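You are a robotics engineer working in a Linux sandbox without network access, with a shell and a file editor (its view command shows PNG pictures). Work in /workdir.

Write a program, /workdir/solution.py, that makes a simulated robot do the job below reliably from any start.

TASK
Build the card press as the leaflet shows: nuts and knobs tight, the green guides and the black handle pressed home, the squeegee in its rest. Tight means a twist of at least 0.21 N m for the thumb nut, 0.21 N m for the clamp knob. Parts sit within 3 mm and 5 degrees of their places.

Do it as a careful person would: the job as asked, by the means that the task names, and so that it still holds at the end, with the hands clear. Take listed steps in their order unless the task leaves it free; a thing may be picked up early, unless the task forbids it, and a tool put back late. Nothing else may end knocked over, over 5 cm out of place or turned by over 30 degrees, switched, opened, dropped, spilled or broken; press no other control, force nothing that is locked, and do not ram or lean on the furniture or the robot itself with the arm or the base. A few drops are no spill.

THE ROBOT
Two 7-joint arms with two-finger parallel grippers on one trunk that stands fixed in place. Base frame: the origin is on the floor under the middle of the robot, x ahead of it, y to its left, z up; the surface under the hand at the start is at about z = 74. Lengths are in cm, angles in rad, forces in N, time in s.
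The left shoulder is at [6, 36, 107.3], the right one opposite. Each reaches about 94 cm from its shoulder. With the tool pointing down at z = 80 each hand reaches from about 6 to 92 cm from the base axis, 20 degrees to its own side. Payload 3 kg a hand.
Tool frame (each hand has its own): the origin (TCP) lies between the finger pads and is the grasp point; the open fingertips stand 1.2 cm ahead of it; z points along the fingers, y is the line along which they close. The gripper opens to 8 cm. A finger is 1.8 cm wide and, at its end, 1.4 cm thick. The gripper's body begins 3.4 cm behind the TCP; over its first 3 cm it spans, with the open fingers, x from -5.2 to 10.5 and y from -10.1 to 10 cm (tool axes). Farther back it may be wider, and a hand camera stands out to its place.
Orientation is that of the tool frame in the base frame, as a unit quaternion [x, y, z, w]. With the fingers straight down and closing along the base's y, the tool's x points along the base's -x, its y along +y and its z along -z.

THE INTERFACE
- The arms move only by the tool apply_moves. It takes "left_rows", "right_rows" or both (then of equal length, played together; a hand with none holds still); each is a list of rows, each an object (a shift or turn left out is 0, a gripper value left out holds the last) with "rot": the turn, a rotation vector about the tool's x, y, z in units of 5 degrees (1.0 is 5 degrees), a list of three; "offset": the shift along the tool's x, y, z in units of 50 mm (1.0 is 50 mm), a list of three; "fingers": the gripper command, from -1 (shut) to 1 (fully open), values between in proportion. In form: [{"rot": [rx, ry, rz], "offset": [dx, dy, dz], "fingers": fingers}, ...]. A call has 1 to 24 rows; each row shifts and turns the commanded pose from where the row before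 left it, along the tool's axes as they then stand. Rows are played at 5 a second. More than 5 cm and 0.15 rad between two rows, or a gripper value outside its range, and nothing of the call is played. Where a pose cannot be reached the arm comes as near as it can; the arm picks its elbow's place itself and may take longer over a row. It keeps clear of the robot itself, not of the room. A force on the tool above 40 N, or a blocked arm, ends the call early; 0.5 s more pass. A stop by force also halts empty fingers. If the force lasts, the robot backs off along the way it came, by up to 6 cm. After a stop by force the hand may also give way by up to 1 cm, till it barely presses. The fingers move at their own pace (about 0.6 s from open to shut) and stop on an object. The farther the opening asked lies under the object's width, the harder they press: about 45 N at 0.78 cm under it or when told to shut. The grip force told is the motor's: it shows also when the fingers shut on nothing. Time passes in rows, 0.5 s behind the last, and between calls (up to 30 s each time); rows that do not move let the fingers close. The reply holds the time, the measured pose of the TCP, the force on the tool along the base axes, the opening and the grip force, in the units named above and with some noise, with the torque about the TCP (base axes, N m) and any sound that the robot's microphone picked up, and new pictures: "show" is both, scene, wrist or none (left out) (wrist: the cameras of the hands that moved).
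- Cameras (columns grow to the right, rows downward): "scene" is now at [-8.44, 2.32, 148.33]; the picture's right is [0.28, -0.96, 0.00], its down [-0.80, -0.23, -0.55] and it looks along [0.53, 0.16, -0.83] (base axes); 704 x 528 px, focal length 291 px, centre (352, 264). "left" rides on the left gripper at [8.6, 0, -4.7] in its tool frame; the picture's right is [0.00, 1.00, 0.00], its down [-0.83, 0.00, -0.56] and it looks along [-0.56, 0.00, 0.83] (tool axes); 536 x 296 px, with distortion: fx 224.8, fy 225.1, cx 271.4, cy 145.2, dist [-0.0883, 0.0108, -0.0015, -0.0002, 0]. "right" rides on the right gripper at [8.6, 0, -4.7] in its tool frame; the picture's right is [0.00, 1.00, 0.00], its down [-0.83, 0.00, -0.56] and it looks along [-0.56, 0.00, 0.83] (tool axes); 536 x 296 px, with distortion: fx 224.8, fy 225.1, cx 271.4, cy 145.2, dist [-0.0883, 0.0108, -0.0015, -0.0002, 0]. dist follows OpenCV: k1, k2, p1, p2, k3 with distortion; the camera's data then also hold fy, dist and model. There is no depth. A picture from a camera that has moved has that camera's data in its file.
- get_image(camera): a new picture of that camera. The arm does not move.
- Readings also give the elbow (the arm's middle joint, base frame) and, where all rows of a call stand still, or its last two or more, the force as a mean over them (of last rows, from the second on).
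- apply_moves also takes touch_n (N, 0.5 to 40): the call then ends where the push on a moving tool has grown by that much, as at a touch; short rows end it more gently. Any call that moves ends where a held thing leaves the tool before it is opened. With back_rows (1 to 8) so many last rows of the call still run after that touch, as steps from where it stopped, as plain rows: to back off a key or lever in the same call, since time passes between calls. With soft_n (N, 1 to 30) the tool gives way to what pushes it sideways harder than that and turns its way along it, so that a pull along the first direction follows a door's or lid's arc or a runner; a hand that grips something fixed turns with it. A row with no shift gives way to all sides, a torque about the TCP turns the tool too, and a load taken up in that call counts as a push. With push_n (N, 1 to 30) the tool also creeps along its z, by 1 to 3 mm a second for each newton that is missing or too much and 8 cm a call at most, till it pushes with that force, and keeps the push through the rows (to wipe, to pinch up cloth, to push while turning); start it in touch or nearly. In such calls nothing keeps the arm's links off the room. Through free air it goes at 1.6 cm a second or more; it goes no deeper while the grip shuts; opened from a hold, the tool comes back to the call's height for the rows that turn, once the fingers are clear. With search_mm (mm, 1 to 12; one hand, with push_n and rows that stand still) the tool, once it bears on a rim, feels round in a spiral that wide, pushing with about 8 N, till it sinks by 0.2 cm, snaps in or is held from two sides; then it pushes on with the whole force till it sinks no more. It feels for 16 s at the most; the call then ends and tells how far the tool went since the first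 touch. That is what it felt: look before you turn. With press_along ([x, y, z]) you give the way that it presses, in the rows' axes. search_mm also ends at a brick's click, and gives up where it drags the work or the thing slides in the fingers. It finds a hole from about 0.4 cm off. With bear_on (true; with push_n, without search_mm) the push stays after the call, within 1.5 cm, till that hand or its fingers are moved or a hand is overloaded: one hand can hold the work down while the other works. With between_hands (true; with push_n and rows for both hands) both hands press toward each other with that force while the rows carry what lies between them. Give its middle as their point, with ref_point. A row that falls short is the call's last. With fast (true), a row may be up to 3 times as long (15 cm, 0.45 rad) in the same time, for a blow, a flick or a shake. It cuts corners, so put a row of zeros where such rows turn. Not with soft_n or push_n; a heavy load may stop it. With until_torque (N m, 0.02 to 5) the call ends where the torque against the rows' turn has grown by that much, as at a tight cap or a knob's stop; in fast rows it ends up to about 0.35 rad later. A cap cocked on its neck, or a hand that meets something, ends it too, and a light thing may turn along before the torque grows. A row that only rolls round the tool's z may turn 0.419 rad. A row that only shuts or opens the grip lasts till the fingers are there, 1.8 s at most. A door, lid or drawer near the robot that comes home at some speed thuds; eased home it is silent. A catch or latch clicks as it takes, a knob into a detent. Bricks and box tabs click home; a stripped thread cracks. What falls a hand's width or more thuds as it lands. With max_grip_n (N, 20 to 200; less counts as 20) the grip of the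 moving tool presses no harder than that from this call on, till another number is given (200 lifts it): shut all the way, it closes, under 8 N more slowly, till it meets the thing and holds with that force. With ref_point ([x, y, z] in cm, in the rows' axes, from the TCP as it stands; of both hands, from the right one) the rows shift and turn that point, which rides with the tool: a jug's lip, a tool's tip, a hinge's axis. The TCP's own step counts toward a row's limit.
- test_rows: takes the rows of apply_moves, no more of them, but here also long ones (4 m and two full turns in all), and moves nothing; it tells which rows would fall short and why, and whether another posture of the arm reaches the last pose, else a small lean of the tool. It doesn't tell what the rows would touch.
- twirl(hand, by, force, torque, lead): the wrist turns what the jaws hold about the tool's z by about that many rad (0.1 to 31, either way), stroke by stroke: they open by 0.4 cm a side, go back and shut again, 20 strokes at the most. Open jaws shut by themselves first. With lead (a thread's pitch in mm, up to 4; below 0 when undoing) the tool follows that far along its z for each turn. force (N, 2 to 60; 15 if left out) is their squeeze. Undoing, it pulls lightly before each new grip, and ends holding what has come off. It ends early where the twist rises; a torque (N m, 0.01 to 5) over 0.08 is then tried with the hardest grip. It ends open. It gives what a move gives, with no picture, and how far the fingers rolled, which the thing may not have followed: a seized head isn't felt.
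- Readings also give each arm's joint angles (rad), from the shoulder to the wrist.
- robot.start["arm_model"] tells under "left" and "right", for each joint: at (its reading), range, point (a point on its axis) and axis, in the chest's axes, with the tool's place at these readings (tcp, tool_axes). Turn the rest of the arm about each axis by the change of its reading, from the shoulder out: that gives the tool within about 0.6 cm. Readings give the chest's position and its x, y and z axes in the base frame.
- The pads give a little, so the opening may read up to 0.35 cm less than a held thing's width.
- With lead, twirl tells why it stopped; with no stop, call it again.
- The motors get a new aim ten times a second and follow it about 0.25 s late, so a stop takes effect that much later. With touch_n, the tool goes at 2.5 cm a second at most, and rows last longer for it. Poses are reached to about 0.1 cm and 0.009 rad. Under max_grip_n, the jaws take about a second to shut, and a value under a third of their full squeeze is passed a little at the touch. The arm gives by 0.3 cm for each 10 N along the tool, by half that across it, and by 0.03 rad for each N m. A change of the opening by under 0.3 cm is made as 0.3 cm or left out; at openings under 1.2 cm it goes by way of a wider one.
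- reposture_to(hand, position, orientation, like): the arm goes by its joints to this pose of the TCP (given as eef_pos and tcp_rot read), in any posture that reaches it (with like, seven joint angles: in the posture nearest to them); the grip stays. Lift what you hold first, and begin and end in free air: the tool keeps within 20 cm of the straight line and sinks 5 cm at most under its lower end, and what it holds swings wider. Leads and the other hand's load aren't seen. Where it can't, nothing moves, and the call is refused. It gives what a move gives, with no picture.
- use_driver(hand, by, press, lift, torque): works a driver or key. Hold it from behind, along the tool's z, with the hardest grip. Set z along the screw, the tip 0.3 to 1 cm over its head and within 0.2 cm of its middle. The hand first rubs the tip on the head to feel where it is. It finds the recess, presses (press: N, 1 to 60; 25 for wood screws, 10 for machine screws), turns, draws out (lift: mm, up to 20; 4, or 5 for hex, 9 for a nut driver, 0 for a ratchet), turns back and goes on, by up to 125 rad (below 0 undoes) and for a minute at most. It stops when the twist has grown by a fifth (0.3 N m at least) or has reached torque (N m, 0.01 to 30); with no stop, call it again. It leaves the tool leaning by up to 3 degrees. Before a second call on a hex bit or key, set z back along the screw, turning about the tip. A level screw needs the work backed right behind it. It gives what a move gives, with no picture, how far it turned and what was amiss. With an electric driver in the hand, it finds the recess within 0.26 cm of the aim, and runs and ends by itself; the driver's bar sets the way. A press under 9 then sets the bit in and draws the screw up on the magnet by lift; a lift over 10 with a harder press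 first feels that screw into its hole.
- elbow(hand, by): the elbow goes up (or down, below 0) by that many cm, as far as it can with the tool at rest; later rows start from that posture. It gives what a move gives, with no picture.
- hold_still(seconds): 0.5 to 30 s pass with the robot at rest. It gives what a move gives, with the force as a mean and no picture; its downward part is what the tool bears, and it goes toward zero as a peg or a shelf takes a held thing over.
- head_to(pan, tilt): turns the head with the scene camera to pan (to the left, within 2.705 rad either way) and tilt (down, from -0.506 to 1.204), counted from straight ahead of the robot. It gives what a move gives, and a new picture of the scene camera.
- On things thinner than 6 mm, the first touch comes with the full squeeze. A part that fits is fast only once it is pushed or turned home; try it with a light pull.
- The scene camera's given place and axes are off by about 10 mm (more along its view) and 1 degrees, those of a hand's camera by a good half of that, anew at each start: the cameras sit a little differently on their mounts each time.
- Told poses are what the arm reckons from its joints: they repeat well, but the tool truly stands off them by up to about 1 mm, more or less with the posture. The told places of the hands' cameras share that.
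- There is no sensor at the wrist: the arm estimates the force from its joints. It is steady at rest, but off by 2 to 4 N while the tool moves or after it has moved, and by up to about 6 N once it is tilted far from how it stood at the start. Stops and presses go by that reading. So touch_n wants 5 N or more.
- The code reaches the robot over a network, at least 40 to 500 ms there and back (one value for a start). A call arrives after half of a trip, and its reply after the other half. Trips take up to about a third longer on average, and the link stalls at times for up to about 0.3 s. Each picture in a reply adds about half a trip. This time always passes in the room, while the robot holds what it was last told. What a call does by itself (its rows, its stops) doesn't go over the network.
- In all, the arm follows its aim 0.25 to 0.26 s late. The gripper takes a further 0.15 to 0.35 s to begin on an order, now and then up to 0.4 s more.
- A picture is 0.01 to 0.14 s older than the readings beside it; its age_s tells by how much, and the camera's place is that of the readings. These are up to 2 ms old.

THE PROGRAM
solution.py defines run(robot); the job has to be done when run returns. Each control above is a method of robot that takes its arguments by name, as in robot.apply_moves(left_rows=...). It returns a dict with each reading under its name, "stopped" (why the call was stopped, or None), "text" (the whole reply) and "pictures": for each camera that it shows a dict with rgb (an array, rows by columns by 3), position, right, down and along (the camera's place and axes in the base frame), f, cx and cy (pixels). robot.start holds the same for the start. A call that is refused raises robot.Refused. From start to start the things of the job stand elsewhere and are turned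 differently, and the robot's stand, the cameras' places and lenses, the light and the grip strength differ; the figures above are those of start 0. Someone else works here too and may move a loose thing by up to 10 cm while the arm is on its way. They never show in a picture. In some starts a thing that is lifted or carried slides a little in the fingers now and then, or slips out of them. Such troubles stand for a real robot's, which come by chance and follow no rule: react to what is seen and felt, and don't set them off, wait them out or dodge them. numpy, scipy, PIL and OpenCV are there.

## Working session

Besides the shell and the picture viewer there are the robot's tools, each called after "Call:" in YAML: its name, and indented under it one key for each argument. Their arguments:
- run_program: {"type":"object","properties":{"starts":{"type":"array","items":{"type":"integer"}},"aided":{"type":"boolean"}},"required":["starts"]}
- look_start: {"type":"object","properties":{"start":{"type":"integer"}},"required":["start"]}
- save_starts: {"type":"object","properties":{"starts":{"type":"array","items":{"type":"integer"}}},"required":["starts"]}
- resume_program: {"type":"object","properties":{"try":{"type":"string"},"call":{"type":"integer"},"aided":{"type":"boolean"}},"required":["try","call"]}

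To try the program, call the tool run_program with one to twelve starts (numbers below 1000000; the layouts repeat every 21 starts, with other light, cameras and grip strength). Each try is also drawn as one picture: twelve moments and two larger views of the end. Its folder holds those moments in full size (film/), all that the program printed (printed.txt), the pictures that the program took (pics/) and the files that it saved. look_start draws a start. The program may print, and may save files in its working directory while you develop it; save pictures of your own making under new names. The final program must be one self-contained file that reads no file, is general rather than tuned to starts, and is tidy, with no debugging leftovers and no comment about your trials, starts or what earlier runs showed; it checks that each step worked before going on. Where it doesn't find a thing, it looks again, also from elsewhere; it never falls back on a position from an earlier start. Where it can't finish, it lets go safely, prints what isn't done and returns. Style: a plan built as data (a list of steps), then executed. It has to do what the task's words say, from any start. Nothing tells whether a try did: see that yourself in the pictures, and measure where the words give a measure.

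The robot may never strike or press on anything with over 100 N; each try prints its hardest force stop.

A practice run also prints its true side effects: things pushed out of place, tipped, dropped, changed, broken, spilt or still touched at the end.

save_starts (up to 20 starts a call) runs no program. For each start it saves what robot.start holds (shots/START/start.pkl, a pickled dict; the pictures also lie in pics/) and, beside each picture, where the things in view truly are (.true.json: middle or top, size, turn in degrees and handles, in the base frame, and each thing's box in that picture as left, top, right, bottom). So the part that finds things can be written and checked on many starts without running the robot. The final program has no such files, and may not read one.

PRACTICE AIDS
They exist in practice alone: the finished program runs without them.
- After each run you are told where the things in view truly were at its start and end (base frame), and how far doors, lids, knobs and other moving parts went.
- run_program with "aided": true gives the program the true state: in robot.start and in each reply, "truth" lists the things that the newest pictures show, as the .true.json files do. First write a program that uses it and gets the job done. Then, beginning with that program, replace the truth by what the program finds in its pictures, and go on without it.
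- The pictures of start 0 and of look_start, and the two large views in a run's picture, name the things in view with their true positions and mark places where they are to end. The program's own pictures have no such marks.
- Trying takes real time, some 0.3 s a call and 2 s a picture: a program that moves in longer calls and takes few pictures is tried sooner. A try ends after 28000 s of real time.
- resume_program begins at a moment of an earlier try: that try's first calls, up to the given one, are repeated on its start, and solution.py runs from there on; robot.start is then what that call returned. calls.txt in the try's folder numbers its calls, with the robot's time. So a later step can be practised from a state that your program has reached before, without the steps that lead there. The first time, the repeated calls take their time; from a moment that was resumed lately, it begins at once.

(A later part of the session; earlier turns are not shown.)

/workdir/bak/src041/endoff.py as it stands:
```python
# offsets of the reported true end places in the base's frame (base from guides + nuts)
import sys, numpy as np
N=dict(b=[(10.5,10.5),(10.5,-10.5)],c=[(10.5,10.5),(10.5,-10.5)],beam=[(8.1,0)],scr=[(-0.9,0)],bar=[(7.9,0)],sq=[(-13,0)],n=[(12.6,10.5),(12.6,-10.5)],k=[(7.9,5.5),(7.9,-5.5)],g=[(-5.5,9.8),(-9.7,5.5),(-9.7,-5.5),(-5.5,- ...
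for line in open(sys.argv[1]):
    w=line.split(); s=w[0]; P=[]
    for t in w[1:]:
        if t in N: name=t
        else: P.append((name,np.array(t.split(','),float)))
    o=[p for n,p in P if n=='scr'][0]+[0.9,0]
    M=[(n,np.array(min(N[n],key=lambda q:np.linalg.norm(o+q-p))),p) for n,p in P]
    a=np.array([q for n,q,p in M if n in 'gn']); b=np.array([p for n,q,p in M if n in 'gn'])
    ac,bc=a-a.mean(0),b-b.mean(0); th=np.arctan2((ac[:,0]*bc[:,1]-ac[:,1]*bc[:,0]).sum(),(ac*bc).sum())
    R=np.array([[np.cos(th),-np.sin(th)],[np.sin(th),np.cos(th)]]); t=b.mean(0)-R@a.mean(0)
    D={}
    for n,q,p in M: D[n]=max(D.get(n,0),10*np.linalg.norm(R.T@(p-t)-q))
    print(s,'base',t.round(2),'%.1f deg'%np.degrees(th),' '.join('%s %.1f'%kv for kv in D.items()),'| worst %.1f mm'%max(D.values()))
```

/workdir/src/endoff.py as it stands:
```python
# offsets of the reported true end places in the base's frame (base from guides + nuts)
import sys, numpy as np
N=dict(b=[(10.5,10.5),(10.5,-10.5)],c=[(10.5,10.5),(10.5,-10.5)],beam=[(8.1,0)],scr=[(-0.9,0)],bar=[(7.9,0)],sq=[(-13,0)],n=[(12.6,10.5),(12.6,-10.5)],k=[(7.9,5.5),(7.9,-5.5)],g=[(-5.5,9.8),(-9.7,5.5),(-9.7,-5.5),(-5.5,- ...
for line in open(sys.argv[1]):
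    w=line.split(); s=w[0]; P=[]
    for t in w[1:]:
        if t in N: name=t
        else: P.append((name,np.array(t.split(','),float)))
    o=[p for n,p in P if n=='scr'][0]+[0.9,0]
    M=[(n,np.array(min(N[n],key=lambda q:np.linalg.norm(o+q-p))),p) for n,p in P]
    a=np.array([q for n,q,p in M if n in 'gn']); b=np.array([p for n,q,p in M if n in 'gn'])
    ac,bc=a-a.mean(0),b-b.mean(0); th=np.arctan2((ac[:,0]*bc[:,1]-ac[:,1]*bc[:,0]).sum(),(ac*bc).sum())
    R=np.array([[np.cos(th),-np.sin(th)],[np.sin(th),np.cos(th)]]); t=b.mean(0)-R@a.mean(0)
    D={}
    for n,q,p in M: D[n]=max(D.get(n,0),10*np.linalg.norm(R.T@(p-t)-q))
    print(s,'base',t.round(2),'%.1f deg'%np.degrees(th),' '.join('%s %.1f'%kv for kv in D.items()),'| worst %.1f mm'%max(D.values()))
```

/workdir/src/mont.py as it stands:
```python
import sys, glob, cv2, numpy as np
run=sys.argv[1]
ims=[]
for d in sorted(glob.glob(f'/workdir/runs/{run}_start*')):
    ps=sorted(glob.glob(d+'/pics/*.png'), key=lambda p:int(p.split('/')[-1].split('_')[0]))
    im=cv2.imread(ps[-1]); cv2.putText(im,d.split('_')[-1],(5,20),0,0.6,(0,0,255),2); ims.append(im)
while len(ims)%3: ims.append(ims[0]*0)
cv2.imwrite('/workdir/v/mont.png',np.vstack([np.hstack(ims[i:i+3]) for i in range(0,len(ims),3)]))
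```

View /workdir/v/mont.png

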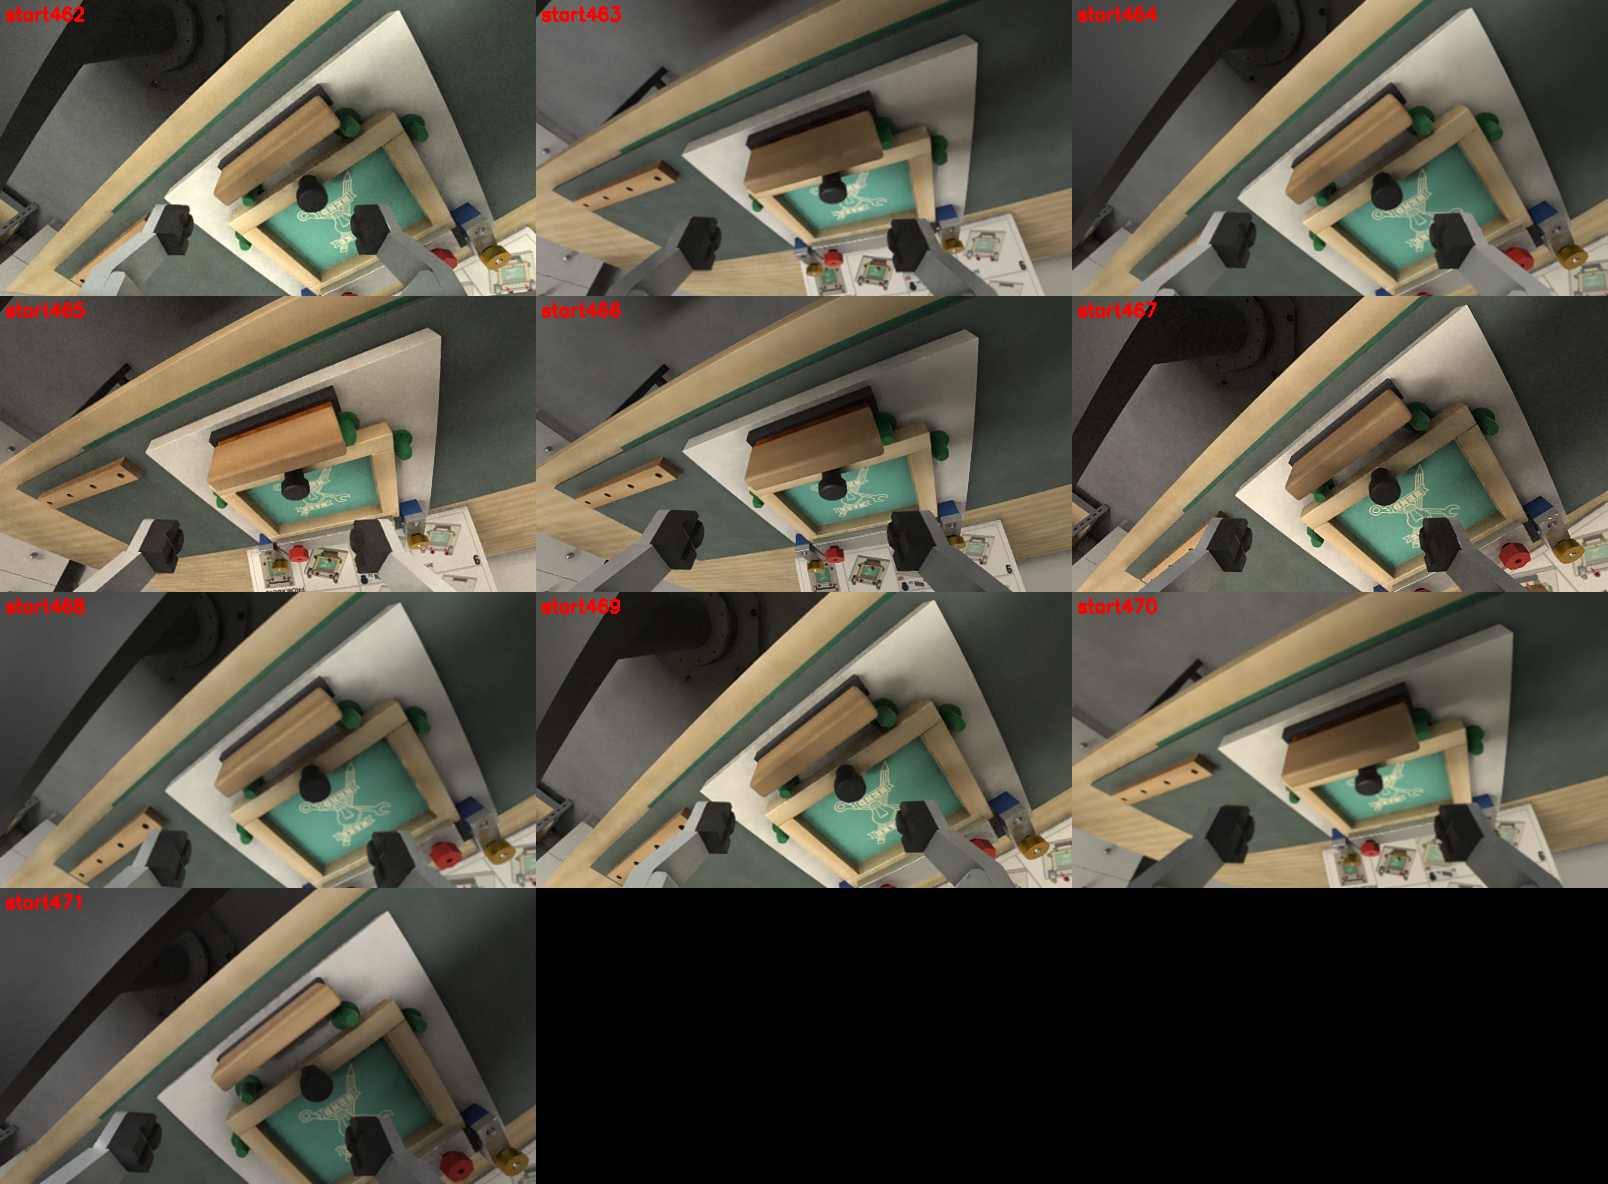

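Call:
run_program:
  starts: [472,473,474,475,476,477,478,479,480,481,482]

```text
start 472: the program ran to its end; ended at 1925 s after 613 calls; force stops 0; side effects: none; picture: runs/042_start472/film.png
truly, at the start (base frame, cm): bearing block middle [45.3, 3.9, 75.9], turned -6.0 degrees; bearing cover middle [51.0, -10.3, 75.3], turned 176.0 degrees; bearing block middle [69.8, -8.7, 75.0], turned 139.0 degrees; bearing cover middle [50.0, -18.5, 75.3], turned -146.0 degrees; hinge beam middle [36.5, 52.0, 77.1], turned -90.0 degrees; small screen middle [53.5, 55.9, 76.3], turned -162.0 degrees; clamp bar middle [56.0, -6.0, 75.3], turned -90.0 degrees; card squeegee middle [30.0, 52.0, 77.8], turned -90.0 degrees; thumb nut middle [26.2, 2.2, 75.2], turned 157.0 degrees; thumb nut middle [38.0, -0.5, 75.6], turned -90.0 degrees; clamp knob middle [39.0, -27.5, 74.9], turned -83.0 degrees; clamp knob middle [27.6, -3.0, 75.8], turned -89.0 degrees; screen guide middle [50.8, 2.3, 76.0], turned -78.0 degrees; screen guide middle [62.6, -14.1, 75.3], turned 2.0 degrees; screen guide middle [24.7, -8.8, 75.1], turned 142.0 degrees; screen guide middle [48.4, -4.6, 76.0], turned -94.0 degrees
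truly, at the end (base frame, cm): bearing block middle [53.8, 12.5, 77.9], turned -90.0 degrees; bearing cover middle [53.8, 33.5, 79.3], turned -90.0 degrees; bearing block middle [53.9, 33.5, 77.9], turned 90.0 degrees; bearing cover middle [53.9, 12.5, 79.3], turned -90.0 degrees; hinge beam middle [51.5, 23.0, 79.1], turned -90.0 degrees; small screen middle [42.5, 23.0, 78.7], turned -90.0 degrees; clamp bar middle [51.3, 23.0, 79.3], turned -90.0 degrees; card squeegee middle [30.4, 23.1, 79.8], turned 90.0 degrees; thumb nut middle [56.0, 33.5, 80.5], turned -42.0 degrees; thumb nut middle [55.9, 12.5, 80.5], turned 134.0 degrees; clamp knob middle [51.3, 17.5, 80.7], turned -150.0 degrees; clamp knob middle [51.3, 28.5, 80.7], turned -122.0 degrees; screen guide middle [33.6, 17.5, 77.4], turned -36.0 degrees; screen guide middle [37.9, 32.8, 77.4], turned -140.0 degrees; screen guide middle [37.8, 13.2, 77.4], turned 154.0 degrees; screen guide middle [33.7, 28.5, 77.4], turned -128.0 degrees
In place: block
In place: block
In place: beam
In place: cover
Setback: the cover is not where it was
In place: cover
In place: nut
In place: nut
In place: guide
In place: guide
In place: guide
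In place: guide
In place: screen
In place: bar
In place: knob
In place: knob
In place: handle
In place: squeegee
The card press is built.

start 473: the program ran to its end; ended at 2095 s after 630 calls; force stops 0; side effects: none; picture: runs/042_start473/film.png
truly, at the start (base frame, cm): bearing block middle [54.2, 6.4, 75.9], turned 87.0 degrees; bearing cover middle [53.9, -7.5, 75.3], turned -176.0 degrees; bearing block middle [42.5, -8.0, 75.9], turned -115.0 degrees; bearing cover middle [78.5, -4.9, 74.4], turned -19.0 degrees; hinge beam middle [41.5, 52.0, 77.1], turned -90.0 degrees; small screen middle [63.4, 57.6, 76.3], turned -87.0 degrees; clamp bar middle [61.0, -6.0, 75.3], turned -90.0 degrees; card squeegee middle [35.0, 52.0, 77.8], turned -90.0 degrees; thumb nut middle [53.7, 1.5, 75.6], turned 93.0 degrees; thumb nut middle [66.0, -1.4, 74.9], turned 86.0 degrees; clamp knob middle [61.2, -24.0, 74.9], turned -4.0 degrees; clamp knob middle [30.0, -18.2, 74.9], turned -102.0 degrees; screen guide middle [33.2, 3.4, 76.0], turned -56.0 degrees; screen guide middle [43.9, -14.7, 76.0], turned -22.0 degrees; screen guide middle [52.0, -23.1, 75.1], turned 143.0 degrees; screen guide middle [37.7, -21.7, 75.1], turned -19.0 degrees
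truly, at the end (base frame, cm): bearing block middle [58.8, 33.4, 77.9], turned 90.0 degrees; bearing cover middle [58.8, 12.4, 79.3], turned 90.0 degrees; bearing block middle [58.9, 12.4, 77.9], turned 90.0 degrees; bearing cover middle [58.9, 33.3, 79.3], turned 90.0 degrees; hinge beam middle [56.5, 22.8, 79.1], turned -90.0 degrees; small screen middle [47.5, 22.8, 78.7], turned -90.0 degrees; clamp bar middle [56.2, 22.9, 79.3], turned -90.0 degrees; card squeegee middle [35.3, 23.1, 79.8], turned 90.0 degrees; thumb nut middle [60.9, 12.4, 80.5], turned 40.0 degrees; thumb nut middle [60.9, 33.4, 80.5], turned -46.0 degrees; clamp knob middle [56.3, 28.3, 80.7], turned 171.0 degrees; clamp knob middle [56.3, 17.3, 80.7], turned 139.0 degrees; screen guide middle [42.8, 13.1, 77.4], turned 169.0 degrees; screen guide middle [42.8, 32.7, 77.4], turned -83.0 degrees; screen guide middle [38.6, 28.4, 77.4], turned 30.0 degrees; screen guide middle [38.6, 17.4, 77.4], turned -29.0 degrees
In place: block
In place: block
In place: beam
In place: cover
In place: cover
In place: nut
In place: nut
In place: guide
In place: guide
In place: guide
In place: guide
In place: screen
In place: bar
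In place: knob
In place: knob
In place: handle
In place: squeegee
The card press is built.

start 474: the program ran to its end; ended at 1928 s after 690 calls; force stops 0; side effects: none; picture: runs/042_start474/film.png
truly, at the start (base frame, cm): bearing block middle [46.5, -7.0, 75.9], turned -90.0 degrees; bearing cover middle [45.9, -13.1, 75.3], turned -1.0 degrees; bearing block middle [74.5, -13.0, 75.0], turned 35.0 degrees; bearing cover middle [47.9, -22.0, 75.3], turned 95.0 degrees; hinge beam middle [36.5, 42.0, 77.1], turned -90.0 degrees; small screen middle [53.0, 48.4, 76.3], turned 24.0 degrees; clamp bar middle [56.0, -16.0, 75.3], turned -90.0 degrees; card squeegee middle [25.5, 45.5, 76.8], turned 103.0 degrees; thumb nut middle [54.2, -3.7, 75.6], turned 176.0 degrees; thumb nut middle [39.7, -3.6, 75.6], turned 75.0 degrees; clamp knob middle [28.1, -12.2, 75.8], turned 121.0 degrees; clamp knob middle [29.7, -35.0, 74.9], turned -128.0 degrees; screen guide middle [28.7, -3.7, 76.0], turned 157.0 degrees; screen guide middle [39.8, -31.4, 75.4], turned -66.0 degrees; screen guide middle [40.1, -38.0, 75.1], turned -117.0 degrees; screen guide middle [52.1, -32.7, 75.1], turned -131.0 degrees
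truly, at the end (base frame, cm): bearing block middle [53.8, 2.4, 77.9], turned -90.0 degrees; bearing cover middle [54.0, 23.5, 79.3], turned 90.0 degrees; bearing block middle [53.9, 23.5, 77.9], turned -91.0 degrees; bearing cover middle [53.8, 2.5, 79.3], turned -90.0 degrees; hinge beam middle [51.5, 12.9, 79.1], turned -90.0 degrees; small screen middle [42.5, 13.0, 78.7], turned -90.0 degrees; clamp bar middle [51.2, 12.9, 79.3], turned -90.0 degrees; card squeegee middle [30.4, 13.2, 79.8], turned -90.0 degrees; thumb nut middle [55.9, 2.5, 80.5], turned -28.0 degrees; thumb nut middle [56.0, 23.5, 80.5], turned 94.0 degrees; clamp knob middle [51.3, 7.4, 80.7], turned -161.0 degrees; clamp knob middle [51.3, 18.4, 80.7], turned 84.0 degrees; screen guide middle [33.7, 7.6, 77.4], turned 97.0 degrees; screen guide middle [37.9, 22.9, 77.4], turned -173.0 degrees; screen guide middle [33.7, 18.6, 77.4], turned 30.0 degrees; screen guide middle [37.8, 3.3, 77.4], turned -105.0 degrees
In place: block
Setback: the right hand did not get there: stopped in row 17 (right hand): the held thing left the tool; the commanded pose is now the measured one
In place: block
In place: beam
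In place: cover
In place: cover
Setback: the nut is not in the fingers
In place: nut
In place: nut
In place: guide
In place: guide
In place: guide
In place: guide
In place: screen
In place: bar
In place: knob
In place: knob
In place: handle
In place: squeegee
The card press is built.

start 475: the program ran to its end; ended at 1867 s after 619 calls; force stops 0; side effects: none; picture: runs/042_start475/film.png
truly, at the start (base frame, cm): bearing block middle [52.0, 5.6, 75.9], turned -64.0 degrees; bearing cover middle [55.8, -12.8, 75.3], turned 13.0 degrees; bearing block middle [67.1, -1.0, 75.4], turned -14.0 degrees; bearing cover middle [44.8, -21.2, 74.4], turned 3.0 degrees; hinge beam middle [41.5, 57.0, 77.1], turned -90.0 degrees; small screen middle [59.5, 60.9, 76.3], turned 160.0 degrees; clamp bar middle [61.0, -1.0, 75.3], turned -90.0 degrees; card squeegee middle [30.1, 48.6, 76.7], turned 95.0 degrees; thumb nut middle [43.0, 10.0, 75.6], turned -90.0 degrees; thumb nut middle [30.5, 11.0, 74.7], turned -46.0 degrees; clamp knob middle [29.9, -4.8, 74.9], turned -66.0 degrees; clamp knob middle [32.5, -19.9, 74.9], turned -101.0 degrees; screen guide middle [42.7, 5.1, 76.0], turned -34.0 degrees; screen guide middle [50.6, -9.8, 76.0], turned -167.0 degrees; screen guide middle [51.1, -5.3, 76.0], turned -102.0 degrees; screen guide middle [30.8, -11.8, 75.1], turned -80.0 degrees
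truly, at the end (base frame, cm): bearing block middle [59.0, 17.5, 77.9], turned -90.0 degrees; bearing cover middle [58.9, 38.5, 79.3], turned 90.0 degrees; bearing block middle [58.9, 38.4, 77.9], turned 90.0 degrees; bearing cover middle [58.9, 17.6, 79.3], turned 90.0 degrees; hinge beam middle [56.5, 28.0, 79.1], turned -90.0 degrees; small screen middle [47.5, 28.0, 78.7], turned -91.0 degrees; clamp bar middle [56.3, 28.0, 79.3], turned -90.0 degrees; card squeegee middle [35.4, 28.1, 79.8], turned -90.0 degrees; thumb nut middle [61.0, 17.5, 80.5], turned 160.0 degrees; thumb nut middle [61.0, 38.5, 80.5], turned 2.0 degrees; clamp knob middle [56.3, 22.5, 80.7], turned 94.0 degrees; clamp knob middle [56.3, 33.5, 80.7], turned -3.0 degrees; screen guide middle [42.9, 37.8, 77.4], turned 147.0 degrees; screen guide middle [38.7, 22.5, 77.4], turned 0.0 degrees; screen guide middle [38.7, 33.5, 77.4], turned -151.0 degrees; screen guide middle [42.9, 18.2, 77.4], turned 160.0 degrees
In place: block
In place: block
In place: beam
In place: cover
In place: cover
In place: nut
In place: nut
In place: guide
In place: guide
In place: guide
In place: guide
In place: screen
In place: bar
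Setback: the knob is not where it was
In place: knob
In place: knob
In place: handle
In place: squeegee
The card press is built.

start 476: the program ran to its end; ended at 1996 s after 637 calls; force stops 1, the hardest at 61 N; side effects: none; picture: runs/042_start476/film.png
truly, at the start (base frame, cm): bearing block middle [46.5, 8.0, 75.9], turned -90.0 degrees; bearing cover middle [45.6, -7.3, 75.3], turned -103.0 degrees; bearing block middle [46.9, -2.9, 75.9], turned 92.0 degrees; bearing cover middle [63.6, -7.0, 74.4], turned -151.0 degrees; hinge beam middle [36.5, 57.0, 77.1], turned -90.0 degrees; small screen middle [55.0, 65.7, 76.3], turned -106.0 degrees; clamp bar middle [56.0, -1.0, 75.3], turned -90.0 degrees; card squeegee middle [30.0, 57.0, 77.8], turned -90.0 degrees; thumb nut middle [54.5, 10.4, 75.6], turned -141.0 degrees; thumb nut middle [61.0, 5.3, 74.9], turned 82.0 degrees; clamp knob middle [26.0, -14.1, 75.0], turned 98.0 degrees; clamp knob middle [37.2, -2.9, 75.8], turned -95.0 degrees; screen guide middle [25.4, 6.0, 75.3], turned -110.0 degrees; screen guide middle [25.1, 1.7, 75.1], turned -175.0 degrees; screen guide middle [48.8, -16.8, 75.1], turned 64.0 degrees; screen guide middle [35.4, -17.8, 75.1], turned 78.0 degrees
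truly, at the end (base frame, cm): bearing block middle [54.0, 17.4, 77.9], turned -90.0 degrees; bearing cover middle [54.0, 17.5, 79.3], turned -90.0 degrees; bearing block middle [53.9, 38.5, 77.9], turned 90.0 degrees; bearing cover middle [53.9, 38.5, 79.3], turned -90.0 degrees; hinge beam middle [51.5, 27.9, 79.1], turned -90.0 degrees; small screen middle [42.5, 27.9, 78.7], turned -90.0 degrees; clamp bar middle [51.3, 27.9, 79.3], turned -90.0 degrees; card squeegee middle [30.5, 28.0, 79.8], turned 90.0 degrees; thumb nut middle [56.1, 17.5, 80.5], turned -133.0 degrees; thumb nut middle [56.0, 38.5, 80.5], turned 88.0 degrees; clamp knob middle [51.3, 33.4, 80.7], turned -75.0 degrees; clamp knob middle [51.4, 22.4, 80.7], turned -44.0 degrees; screen guide middle [37.9, 37.7, 77.4], turned -71.0 degrees; screen guide middle [33.8, 22.4, 77.4], turned -171.0 degrees; screen guide middle [38.0, 18.1, 77.4], turned -49.0 degrees; screen guide middle [33.8, 33.4, 77.4], turned -27.0 degrees
In place: block
In place: block
In place: beam
In place: cover
In place: cover
In place: nut
In place: nut
In place: guide
In place: guide
In place: guide
In place: guide
In place: screen
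In place: bar
In place: knob
In place: knob
In place: handle
Setback: the squeegee is not in the fingers
In place: squeegee
The card press is built.

start 477: the program ran to its end; ended at 1947 s after 675 calls; force stops 0; side effects: none; picture: runs/042_start477/film.png
truly, at the start (base frame, cm): bearing block middle [53.8, 4.7, 75.9], turned -67.0 degrees; bearing cover middle [65.4, -19.8, 75.3], turned -45.0 degrees; bearing block middle [47.6, -12.0, 75.9], turned 123.0 degrees; bearing cover middle [56.9, -20.1, 75.3], turned 139.0 degrees; hinge beam middle [48.5, 53.7, 77.1], turned 121.0 degrees; small screen middle [68.3, 55.8, 76.3], turned -6.0 degrees; clamp bar middle [66.0, -6.0, 75.3], turned -90.0 degrees; card squeegee middle [34.6, 46.0, 76.7], turned -87.0 degrees; thumb nut middle [38.3, -1.9, 75.6], turned 160.0 degrees; thumb nut middle [65.0, 6.0, 75.6], turned -172.0 degrees; clamp knob middle [37.2, -13.7, 75.8], turned -78.0 degrees; clamp knob middle [57.2, -7.5, 75.8], turned 25.0 degrees; screen guide middle [35.6, 5.4, 75.1], turned 158.0 degrees; screen guide middle [50.9, -26.1, 75.1], turned -39.0 degrees; screen guide middle [48.1, -5.7, 76.0], turned 147.0 degrees; screen guide middle [34.6, -24.6, 75.1], turned 122.0 degrees
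truly, at the end (base frame, cm): bearing block middle [64.0, 12.5, 77.9], turned -90.0 degrees; bearing cover middle [63.9, 12.5, 79.3], turned -90.0 degrees; bearing block middle [64.0, 33.5, 77.9], turned 90.0 degrees; bearing cover middle [64.0, 33.5, 79.3], turned 91.0 degrees; hinge beam middle [61.6, 22.9, 79.1], turned -90.0 degrees; small screen middle [52.6, 22.9, 78.7], turned -91.0 degrees; clamp bar middle [61.3, 23.0, 79.3], turned -91.0 degrees; card squeegee middle [40.5, 23.1, 79.8], turned -90.0 degrees; thumb nut middle [66.1, 33.5, 80.5], turned 15.0 degrees; thumb nut middle [66.1, 12.5, 80.5], turned -46.0 degrees; clamp knob middle [61.4, 17.4, 80.7], turned -76.0 degrees; clamp knob middle [61.4, 28.4, 80.7], turned -106.0 degrees; screen guide middle [48.0, 13.2, 77.4], turned -83.0 degrees; screen guide middle [48.0, 32.8, 77.4], turned 166.0 degrees; screen guide middle [43.8, 17.5, 77.4], turned -73.0 degrees; screen guide middle [43.8, 28.5, 77.4], turned -47.0 degrees
In place: block
In place: block
In place: beam
In place: cover
Setback: the fingers met something on the way to the cover
In place: cover
Setback: the nut is not where it was
In place: nut
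In place: nut
In place: guide
In place: guide
In place: guide
In place: guide
In place: screen
In place: bar
In place: knob
In place: knob
In place: handle
In place: squeegee
The card press is built.

start 478: the program ran to its end; ended at 2028 s after 694 calls; force stops 0; side effects: none; picture: runs/042_start478/film.png
truly, at the start (base frame, cm): bearing block middle [61.5, -7.0, 75.9], turned -90.0 degrees; bearing cover middle [54.0, -38.9, 74.4], turned -90.0 degrees; bearing block middle [74.7, -13.6, 75.9], turned -98.0 degrees; bearing cover middle [61.5, -25.0, 75.3], turned -90.0 degrees; hinge beam middle [51.5, 42.0, 77.1], turned -90.0 degrees; small screen middle [66.0, 42.0, 76.3], turned -90.0 degrees; clamp bar middle [74.4, -20.5, 75.3], turned 170.0 degrees; card squeegee middle [45.0, 42.0, 77.8], turned -90.0 degrees; thumb nut middle [54.6, -9.9, 75.6], turned -6.0 degrees; thumb nut middle [74.6, -8.1, 75.6], turned 123.0 degrees; clamp knob middle [81.7, -30.4, 74.9], turned -152.0 degrees; clamp knob middle [57.1, -18.2, 75.8], turned 148.0 degrees; screen guide middle [40.4, 22.8, 75.1], turned -161.0 degrees; screen guide middle [61.9, -33.0, 75.1], turned -177.0 degrees; screen guide middle [54.6, -35.3, 75.1], turned -124.0 degrees; screen guide middle [40.4, -21.7, 75.3], turned -162.0 degrees
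truly, at the end (base frame, cm): bearing block middle [68.9, 23.5, 77.9], turned 90.0 degrees; bearing cover middle [68.8, 23.5, 79.3], turned -90.0 degrees; bearing block middle [68.9, 2.5, 77.9], turned -90.0 degrees; bearing cover middle [68.9, 2.5, 79.3], turned -90.0 degrees; hinge beam middle [66.5, 12.9, 79.1], turned -90.0 degrees; small screen middle [57.5, 13.1, 78.7], turned -91.0 degrees; clamp bar middle [66.3, 12.9, 79.3], turned 90.0 degrees; card squeegee middle [45.4, 13.1, 79.8], turned -90.0 degrees; thumb nut middle [71.0, 2.5, 80.5], turned 23.0 degrees; thumb nut middle [71.0, 23.5, 80.5], turned 43.0 degrees; clamp knob middle [66.3, 18.4, 80.7], turned -48.0 degrees; clamp knob middle [66.2, 7.4, 80.7], turned 169.0 degrees; screen guide middle [52.9, 3.2, 77.4], turned 72.0 degrees; screen guide middle [48.7, 7.5, 77.4], turned 39.0 degrees; screen guide middle [48.7, 18.5, 77.4], turned -150.0 degrees; screen guide middle [52.9, 22.8, 77.4], turned 26.0 degrees
In place: block
In place: block
In place: beam
In place: cover
In place: cover
In place: nut
In place: nut
In place: guide
In place: guide
In place: guide
Setback: the fingers met something on the way to the guide
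In place: guide
In place: screen
In place: bar
In place: knob
In place: knob
In place: handle
In place: squeegee
The card press is built.

start 479: the program ran to its end; ended at 2072 s after 667 calls; force stops 0; side effects: none; picture: runs/042_start479/film.png
truly, at the start (base frame, cm): bearing block middle [71.8, 10.3, 75.4], turned -8.0 degrees; bearing cover middle [50.6, -26.9, 74.9], turned -107.0 degrees; bearing block middle [56.5, -8.0, 75.9], turned -90.0 degrees; bearing cover middle [56.6, -16.2, 75.3], turned -19.0 degrees; hinge beam middle [46.1, 48.7, 77.1], turned -92.0 degrees; small screen middle [62.0, 50.4, 76.3], turned -170.0 degrees; clamp bar middle [69.3, -20.4, 75.3], turned -72.0 degrees; card squeegee middle [40.0, 47.0, 77.8], turned -90.0 degrees; thumb nut middle [37.9, -3.8, 75.6], turned -76.0 degrees; thumb nut middle [45.5, -5.1, 75.6], turned -99.0 degrees; clamp knob middle [34.9, -10.7, 74.9], turned 153.0 degrees; clamp knob middle [39.2, -25.9, 75.2], turned 120.0 degrees; screen guide middle [68.1, -4.0, 76.0], turned -5.0 degrees; screen guide middle [49.5, -12.0, 76.0], turned -76.0 degrees; screen guide middle [59.5, -26.7, 75.1], turned -11.0 degrees; screen guide middle [37.6, -21.2, 76.0], turned -87.0 degrees
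truly, at the end (base frame, cm): bearing block middle [63.8, 28.5, 77.9], turned 90.0 degrees; bearing cover middle [63.9, 28.6, 79.3], turned -90.0 degrees; bearing block middle [63.9, 7.5, 77.9], turned -90.0 degrees; bearing cover middle [63.9, 7.6, 79.3], turned 90.0 degrees; hinge beam middle [61.5, 18.0, 79.1], turned -90.0 degrees; small screen middle [52.5, 18.1, 78.7], turned -90.0 degrees; clamp bar middle [61.3, 18.0, 79.3], turned -90.0 degrees; card squeegee middle [40.5, 18.1, 79.8], turned 90.0 degrees; thumb nut middle [66.0, 28.5, 80.5], turned 158.0 degrees; thumb nut middle [66.0, 7.5, 80.5], turned -87.0 degrees; clamp knob middle [61.3, 12.5, 80.7], turned -168.0 degrees; clamp knob middle [61.3, 23.5, 80.7], turned 55.0 degrees; screen guide middle [47.9, 8.2, 77.4], turned 170.0 degrees; screen guide middle [47.9, 27.8, 77.4], turned -41.0 degrees; screen guide middle [43.7, 12.5, 77.4], turned 45.0 degrees; screen guide middle [43.7, 23.5, 77.4], turned 135.0 degrees
Setback: the right hand did not get there: stopped in row 4 (right hand): the held thing left the tool; the commanded pose is now the measured one
In place: block
In place: block
In place: beam
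In place: cover
In place: cover
In place: nut
In place: nut
In place: guide
In place: guide
In place: guide
In place: guide
In place: screen
In place: bar
In place: knob
In place: knob
In place: handle
In place: squeegee
The card press is built.

start 480: the program ran to its end; ended at 2270 s after 722 calls; force stops 0; side effects: none; picture: runs/042_start480/film.png
truly, at the start (base frame, cm): bearing block middle [44.1, -1.4, 75.2], turned 67.0 degrees; bearing cover middle [73.7, -25.4, 75.2], turned 119.0 degrees; bearing block middle [63.2, -8.9, 75.9], turned 3.0 degrees; bearing cover middle [54.2, -22.5, 75.3], turned -172.0 degrees; hinge beam middle [56.5, 47.0, 77.1], turned -90.0 degrees; small screen middle [71.0, 47.0, 76.3], turned -90.0 degrees; clamp bar middle [76.0, -11.0, 75.3], turned -90.0 degrees; card squeegee middle [50.0, 47.0, 77.8], turned -90.0 degrees; thumb nut middle [58.0, 0.0, 75.6], turned -90.0 degrees; thumb nut middle [53.9, -4.7, 75.6], turned 67.0 degrees; clamp knob middle [85.5, -18.3, 74.9], turned 86.0 degrees; clamp knob middle [63.7, -24.8, 75.8], turned -96.0 degrees; screen guide middle [44.6, 5.9, 75.1], turned 155.0 degrees; screen guide middle [57.8, -10.7, 76.0], turned 144.0 degrees; screen guide middle [50.7, -28.1, 75.1], turned -29.0 degrees; screen guide middle [68.5, -16.1, 76.0], turned -168.0 degrees
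truly, at the end (base frame, cm): bearing block middle [74.0, 28.5, 77.9], turned 90.0 degrees; bearing cover middle [74.0, 28.5, 79.3], turned 90.0 degrees; bearing block middle [73.9, 7.5, 77.9], turned -90.0 degrees; bearing cover middle [73.9, 7.4, 79.3], turned 90.0 degrees; hinge beam middle [71.6, 17.9, 79.1], turned -90.0 degrees; small screen middle [62.6, 18.0, 78.7], turned -90.0 degrees; clamp bar middle [71.4, 17.9, 79.3], turned 89.0 degrees; card squeegee middle [50.5, 18.1, 79.8], turned -90.0 degrees; thumb nut middle [76.0, 7.4, 80.5], turned -59.0 degrees; thumb nut middle [76.1, 28.4, 80.5], turned -15.0 degrees; clamp knob middle [71.4, 23.4, 80.7], turned -37.0 degrees; clamp knob middle [71.4, 12.4, 80.7], turned 72.0 degrees; screen guide middle [53.7, 12.5, 77.4], turned -165.0 degrees; screen guide middle [58.0, 27.8, 77.4], turned 167.0 degrees; screen guide middle [57.9, 8.2, 77.4], turned -126.0 degrees; screen guide middle [53.8, 23.5, 77.4], turned -11.0 degrees
In place: block
Setback: the left hand did not get there: stopped in row 6 (left hand): the held thing left the tool; the commanded pose is now the measured one
In place: block
In place: beam
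In place: cover
In place: cover
In place: nut
In place: nut
In place: guide
In place: guide
In place: guide
In place: guide
In place: screen
In place: bar
In place: knob
In place: knob
In place: handle
In place: squeegee
The card press is built.

start 481: the program ran to its end; ended at 2086 s after 732 calls; force stops 0; side effects: none; picture: runs/042_start481/film.png
truly, at the start (base frame, cm): bearing block middle [45.1, 6.2, 75.9], turned -158.0 degrees; bearing cover middle [54.0, -17.4, 75.0], turned 169.0 degrees; bearing block middle [50.4, -0.7, 75.9], turned -172.0 degrees; bearing cover middle [38.6, -22.4, 74.4], turned -158.0 degrees; hinge beam middle [46.5, 57.0, 77.1], turned -90.0 degrees; small screen middle [66.1, 61.9, 76.3], turned 154.0 degrees; clamp bar middle [71.0, -3.4, 75.2], turned -5.0 degrees; card squeegee middle [40.0, 57.0, 77.8], turned -90.0 degrees; thumb nut middle [68.5, 6.9, 75.6], turned -69.0 degrees; thumb nut middle [35.7, 19.3, 74.9], turned 149.0 degrees; clamp knob middle [35.8, -5.8, 75.0], turned 166.0 degrees; clamp knob middle [36.1, 1.8, 75.0], turned -168.0 degrees; screen guide middle [38.0, 9.7, 76.0], turned 25.0 degrees; screen guide middle [45.2, -6.7, 76.0], turned 82.0 degrees; screen guide middle [34.9, -12.4, 75.1], turned -126.0 degrees; screen guide middle [58.4, -10.3, 76.0], turned -178.0 degrees
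truly, at the end (base frame, cm): bearing block middle [63.9, 38.5, 77.9], turned 90.0 degrees; bearing cover middle [63.9, 38.5, 79.3], turned -90.0 degrees; bearing block middle [63.9, 17.4, 77.9], turned -90.0 degrees; bearing cover middle [63.9, 17.5, 79.3], turned -90.0 degrees; hinge beam middle [61.5, 27.9, 79.1], turned -90.0 degrees; small screen middle [52.5, 27.9, 78.7], turned -91.0 degrees; clamp bar middle [61.4, 27.9, 79.3], turned -90.0 degrees; card squeegee middle [40.4, 28.0, 79.8], turned 90.0 degrees; thumb nut middle [66.0, 17.4, 80.5], turned -95.0 degrees; thumb nut middle [66.0, 38.4, 80.5], turned -82.0 degrees; clamp knob middle [61.3, 22.4, 80.7], turned -5.0 degrees; clamp knob middle [61.3, 33.4, 80.7], turned -71.0 degrees; screen guide middle [47.9, 37.8, 77.4], turned -138.0 degrees; screen guide middle [47.9, 18.2, 77.4], turned -103.0 degrees; screen guide middle [43.7, 22.5, 77.4], turned -161.0 degrees; screen guide middle [43.7, 33.5, 77.4], turned 15.0 degrees
In place: block
In place: block
In place: beam
In place: cover
In place: cover
Setback: the nut is not in the fingers
In place: nut
In place: nut
In place: guide
In place: guide
In place: guide
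Setback: the guide is not in the fingers
In place: guide
In place: screen
In place: bar
In place: knob
In place: knob
In place: handle
In place: squeegee
The card press is built.

start 482: the program ran to its end; ended at 1796 s after 583 calls; force stops 0; side effects: none; picture: runs/042_start482/film.png
truly, at the start (base frame, cm): bearing block middle [61.5, 3.0, 75.9], turned -90.0 degrees; bearing cover middle [60.7, -21.0, 75.1], turned 12.0 degrees; bearing block middle [59.0, -5.2, 75.9], turned 177.0 degrees; bearing cover middle [52.8, -18.9, 75.3], turned -90.0 degrees; hinge beam middle [54.6, 52.0, 77.1], turned -109.0 degrees; small screen middle [73.6, 57.0, 76.3], turned -84.0 degrees; clamp bar middle [74.1, -10.7, 75.3], turned 12.0 degrees; card squeegee middle [45.0, 52.0, 77.8], turned -90.0 degrees; thumb nut middle [67.0, -1.9, 75.6], turned -60.0 degrees; thumb nut middle [53.0, -0.5, 75.6], turned -90.0 degrees; clamp knob middle [50.4, -9.1, 75.8], turned -59.0 degrees; clamp knob middle [68.5, -21.1, 75.1], turned -77.0 degrees; screen guide middle [45.5, 5.7, 76.1], turned 96.0 degrees; screen guide middle [39.9, -4.9, 75.1], turned -123.0 degrees; screen guide middle [50.7, -27.8, 75.1], turned -125.0 degrees; screen guide middle [43.2, -13.7, 76.0], turned 92.0 degrees
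truly, at the end (base frame, cm): bearing block middle [68.9, 12.5, 77.9], turned 90.0 degrees; bearing cover middle [68.8, 33.4, 79.3], turned -90.0 degrees; bearing block middle [68.8, 33.4, 77.9], turned -90.0 degrees; bearing cover middle [68.9, 12.4, 79.3], turned 90.0 degrees; hinge beam middle [66.5, 22.9, 79.1], turned -90.0 degrees; small screen middle [57.5, 22.8, 78.7], turned -90.0 degrees; clamp bar middle [66.3, 23.0, 79.3], turned -90.0 degrees; card squeegee middle [45.3, 23.0, 79.8], turned -90.0 degrees; thumb nut middle [71.0, 12.4, 80.5], turned -96.0 degrees; thumb nut middle [70.9, 33.4, 80.5], turned 12.0 degrees; clamp knob middle [66.3, 17.4, 80.7], turned -143.0 degrees; clamp knob middle [66.2, 28.4, 80.7], turned -56.0 degrees; screen guide middle [48.7, 17.4, 77.4], turned 11.0 degrees; screen guide middle [48.6, 28.4, 77.4], turned 29.0 degrees; screen guide middle [52.8, 32.7, 77.4], turned -102.0 degrees; screen guide middle [52.9, 13.1, 77.4], turned -102.0 degrees
In place: block
In place: block
In place: beam
In place: cover
In place: cover
In place: nut
In place: nut
In place: guide
In place: guide
In place: guide
In place: guide
In place: screen
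In place: bar
In place: knob
In place: knob
In place: handle
In place: squeegee
The card press is built.
```

```bash
cd /workdir; cat > /tmp/e042.txt <<'E'
472 b 53.8,12.5 53.9,33.5 c 53.8,33.5 53.9,12.5 beam 51.5,23.0 scr 42.5,23.0 bar 51.3,23.0 sq 30.4,23.1 n 56.0,33.5 55.9,12.5 k 51.3,17.5 51.3,28.5 g 33.6,17.5 37.9,32.8 37.8,13.2 33.7,28.5
473 b 58.8,33.4 58.9,12.4 c 58.8,12.4 58.9,33.3 beam 56.5,22.8 scr 47.5,22.8 bar 56.2,22.9 sq 35.3,23.1 n 60.9,12.4 60.9,33.4 k 56.3,28.3 56.3,17.3 g 42.8,13.1 42.8,32.7 38.6,28.4 38.6,17.4
474 b 53.8,2.4 53.9,23.5 c 54.0,23.5 53.8,2.5 beam 51.5,12.9 scr 42.5,13.0 bar 51.2,12.9 sq 30.4,13.2 n 55.9,2.5 56.0,23.5 k 51.3,7.4 51.3,18.4 g 33.7,7.6 37.9,22.9 33.7,18.6 37.8,3.3
475 b 59.0,17.5 58.9,38.4 c 58.9,38.5 58.9,17.6 beam 56.5,28.0 scr 47.5,28.0 bar 56.3,28.0 sq 35.4,28.1 n 61.0,17.5 61.0,38.5 k 56.3,22.5 56.3,33.5 g 42.9,37.8 38.7,22.5 38.7,33.5 42.9,18.2
476 b 54.0,17.4 53.9,38.5 c 54.0,17.5 53.9,38.5 beam 51.5,27.9 scr 42.5,27.9 bar 51.3,27.9 sq 30.5,28.0 n 56.1,17.5 56.0,38.5 k 51.3,33.4 51.4,22.4 g 37.9,37.7 33.8,22.4 38.0,18.1 33.8,33.4
477 b 64.0,12.5 64.0,33.5 c 63.9,12.5 64.0,33.5 beam 61.6,22.9 scr 52.6,22.9 bar 61.3,23.0 sq 40.5,23.1 n 66.1,33.5 66.1,12.5 k 61.4,17.4 61.4,28.4 g 48.0,13.2 48.0,32.8 43.8,17.5 43.8,28.5
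478 b 68.9,23.5 68.9,2.5 c 68.8,23.5 68.9,2.5 beam 66.5,12.9 scr 57.5,13.1 bar 66.3,12.9 sq 45.4,13.1 n 71.0,2.5 71.0,23.5 k 66.3,18.4 66.2,7.4 g 52.9,3.2 48.7,7.5 48.7,18.5 52.9,22.8
479 b 63.8,28.5 63.9,7.5 c 63.9,28.6 63.9,7.6 beam 61.5,18.0 scr 52.5,18.1 bar 61.3,18.0 sq 40.5,18.1 n 66.0,28.5 66.0,7.5 k 61.3,12.5 61.3,23.5 g 47.9,8.2 47.9,27.8 43.7,12.5 43.7,23.5
480 b 74.0,28.5 73.9,7.5 c 74.0,28.5 73.9,7.4 beam 71.6,17.9 scr 62.6,18.0 bar 71.4,17.9 sq 50.5,18.1 n 76.0,7.4 76.1,28.4 k 71.4,23.4 71.4,12.4 g 53.7,12.5 58.0,27.8 57.9,8.2 53.8,23.5
481 b 63.9,38.5 63.9,17.4 c 63.9,38.5 63.9,17.5 beam 61.5,27.9 scr 52.5,27.9 bar 61.4,27.9 sq 40.4,28.0 n 66.0,17.4 66.0,38.4 k 61.3,22.4 61.3,33.4 g 47.9,37.8 47.9,18.2 43.7,22.5 43.7,33.5
482 b 68.9,12.5 68.8,33.4 c 68.8,33.4 68.9,12.4 beam 66.5,22.9 scr 57.5,22.8 bar 66.3,23.0 sq 45.3,23.0 n 71.0,12.4 70.9,33.4 k 66.3,17.4 66.2,28.4 g 48.7,17.4 48.6,28.4 52.8,32.7 52.9,13.1
E
python3 src/endoff.py /tmp/e042.txt; python3 src/mont.py 042; cmp solution.py bak/solution_041.py && echo same; grep -nE "open\(|pickle|truth|dbg|imwrite|np\.save|np\.load" solution.py; head -30 solution.py; grep -n "#" solution.py | cut -c1-140
```

```text
472 base [43.35 23.  ] -0.1 deg b 0.4 c 0.8 beam 0.5 scr 0.5 bar 0.5 sq 0.9 n 0.4 k 0.7 g 0.4 | worst 0.9 mm
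473 base [48.3 22.9] -0.0 deg b 1.0 c 1.4 beam 1.4 scr 1.4 bar 0.0 sq 2.0 n 0.0 k 1.4 g 0.0 | worst 2.0 mm
474 base [43.37 13.06] -0.3 deg b 1.2 c 0.9 beam 1.3 scr 0.7 bar 1.4 sq 0.8 n 0.2 k 1.4 g 0.6 | worst 1.4 mm
475 base [48.4 28. ] 0.0 deg b 1.0 c 1.0 beam 0.0 scr 0.0 bar 0.0 sq 1.0 n 0.0 k 0.0 g 0.0 | worst 1.0 mm
476 base [43.47 27.94] 0.3 deg b 0.9 c 0.2 beam 1.0 scr 0.7 bar 1.0 sq 1.3 n 0.2 k 0.8 g 0.6 | worst 1.3 mm
477 base [53.5 23. ] 0.0 deg b 0.0 c 1.0 beam 1.0 scr 1.0 bar 1.0 sq 1.0 n 0.0 k 1.0 g 0.0 | worst 1.0 mm
478 base [58.4 13. ] 0.0 deg b 0.0 c 1.0 beam 1.0 scr 1.0 bar 1.0 sq 1.0 n 0.0 k 1.4 g 0.0 | worst 1.4 mm
479 base [53.4 18. ] 0.0 deg b 1.0 c 1.0 beam 0.0 scr 1.0 bar 0.0 sq 1.4 n 0.0 k 0.0 g 0.0 | worst 1.4 mm
480 base [63.45 17.96] -0.3 deg b 0.9 c 0.9 beam 0.5 scr 0.6 bar 0.5 sq 0.9 n 0.0 k 0.8 g 0.3 | worst 0.9 mm
481 base [53.4  27.96] -0.1 deg b 0.7 c 0.7 beam 0.4 scr 0.7 bar 1.1 sq 0.0 n 0.4 k 0.5 g 0.3 | worst 1.1 mm
482 base [58.35 22.9 ] 0.1 deg b 0.8 c 0.4 beam 0.5 scr 1.1 bar 0.9 sq 1.4 n 0.4 k 0.4 g 0.4 | worst 1.4 mm
same
"""Build the card press as its leaflet shows.

Lengths are in cm, angles in degrees unless said otherwise, and a pose is a 4 x 4 matrix.
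Every part is a model of convex solids whose edges are fitted to the hand cameras' pictures.
"""
import itertools
import re
from contextlib import suppress
from dataclasses import dataclass
from functools import cached_property

import cv2
import numpy as np
from scipy import ndimage
from scipy.spatial.transform import Rotation

X, Y, Z = np.eye(3)
HANDS = ("left", "right")


class Setback(Exception):
    """A step did not work this time."""


# ---------------------------------------------------------------- geometry

def unit(v):
    v = np.asarray(v, float)
    return v / (np.linalg.norm(v, axis=-1, keepdims=True) + 1e-12)

25:# ---------------------------------------------------------------- geometry
232:# ---------------------------------------------------------------- the kit
233:# The base's frame lies in the middle of its top, with x toward the hinge.
289:# ---------------------------------------------------------------- the hand, in the tool's frame
326:# ---------------------------------------------------------------- the parts
463:# ---------------------------------------------------------------- pictures
646:# ---------------------------------------------------------------- finding things in pictures
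1012:# ---------------------------------------------------------------- room for the hands
1051:# ---------------------------------------------------------------- the arms
1299:# ---------------------------------------------------------------- the workplace
1552:# ---------------------------------------------------------------- choosing grasps
1556:# How much wider than a part the fingers open, the room around them, and the cost of not having it.
1731:# ---------------------------------------------------------------- handling parts
2026:# ---------------------------------------------------------------- the leaflet
```

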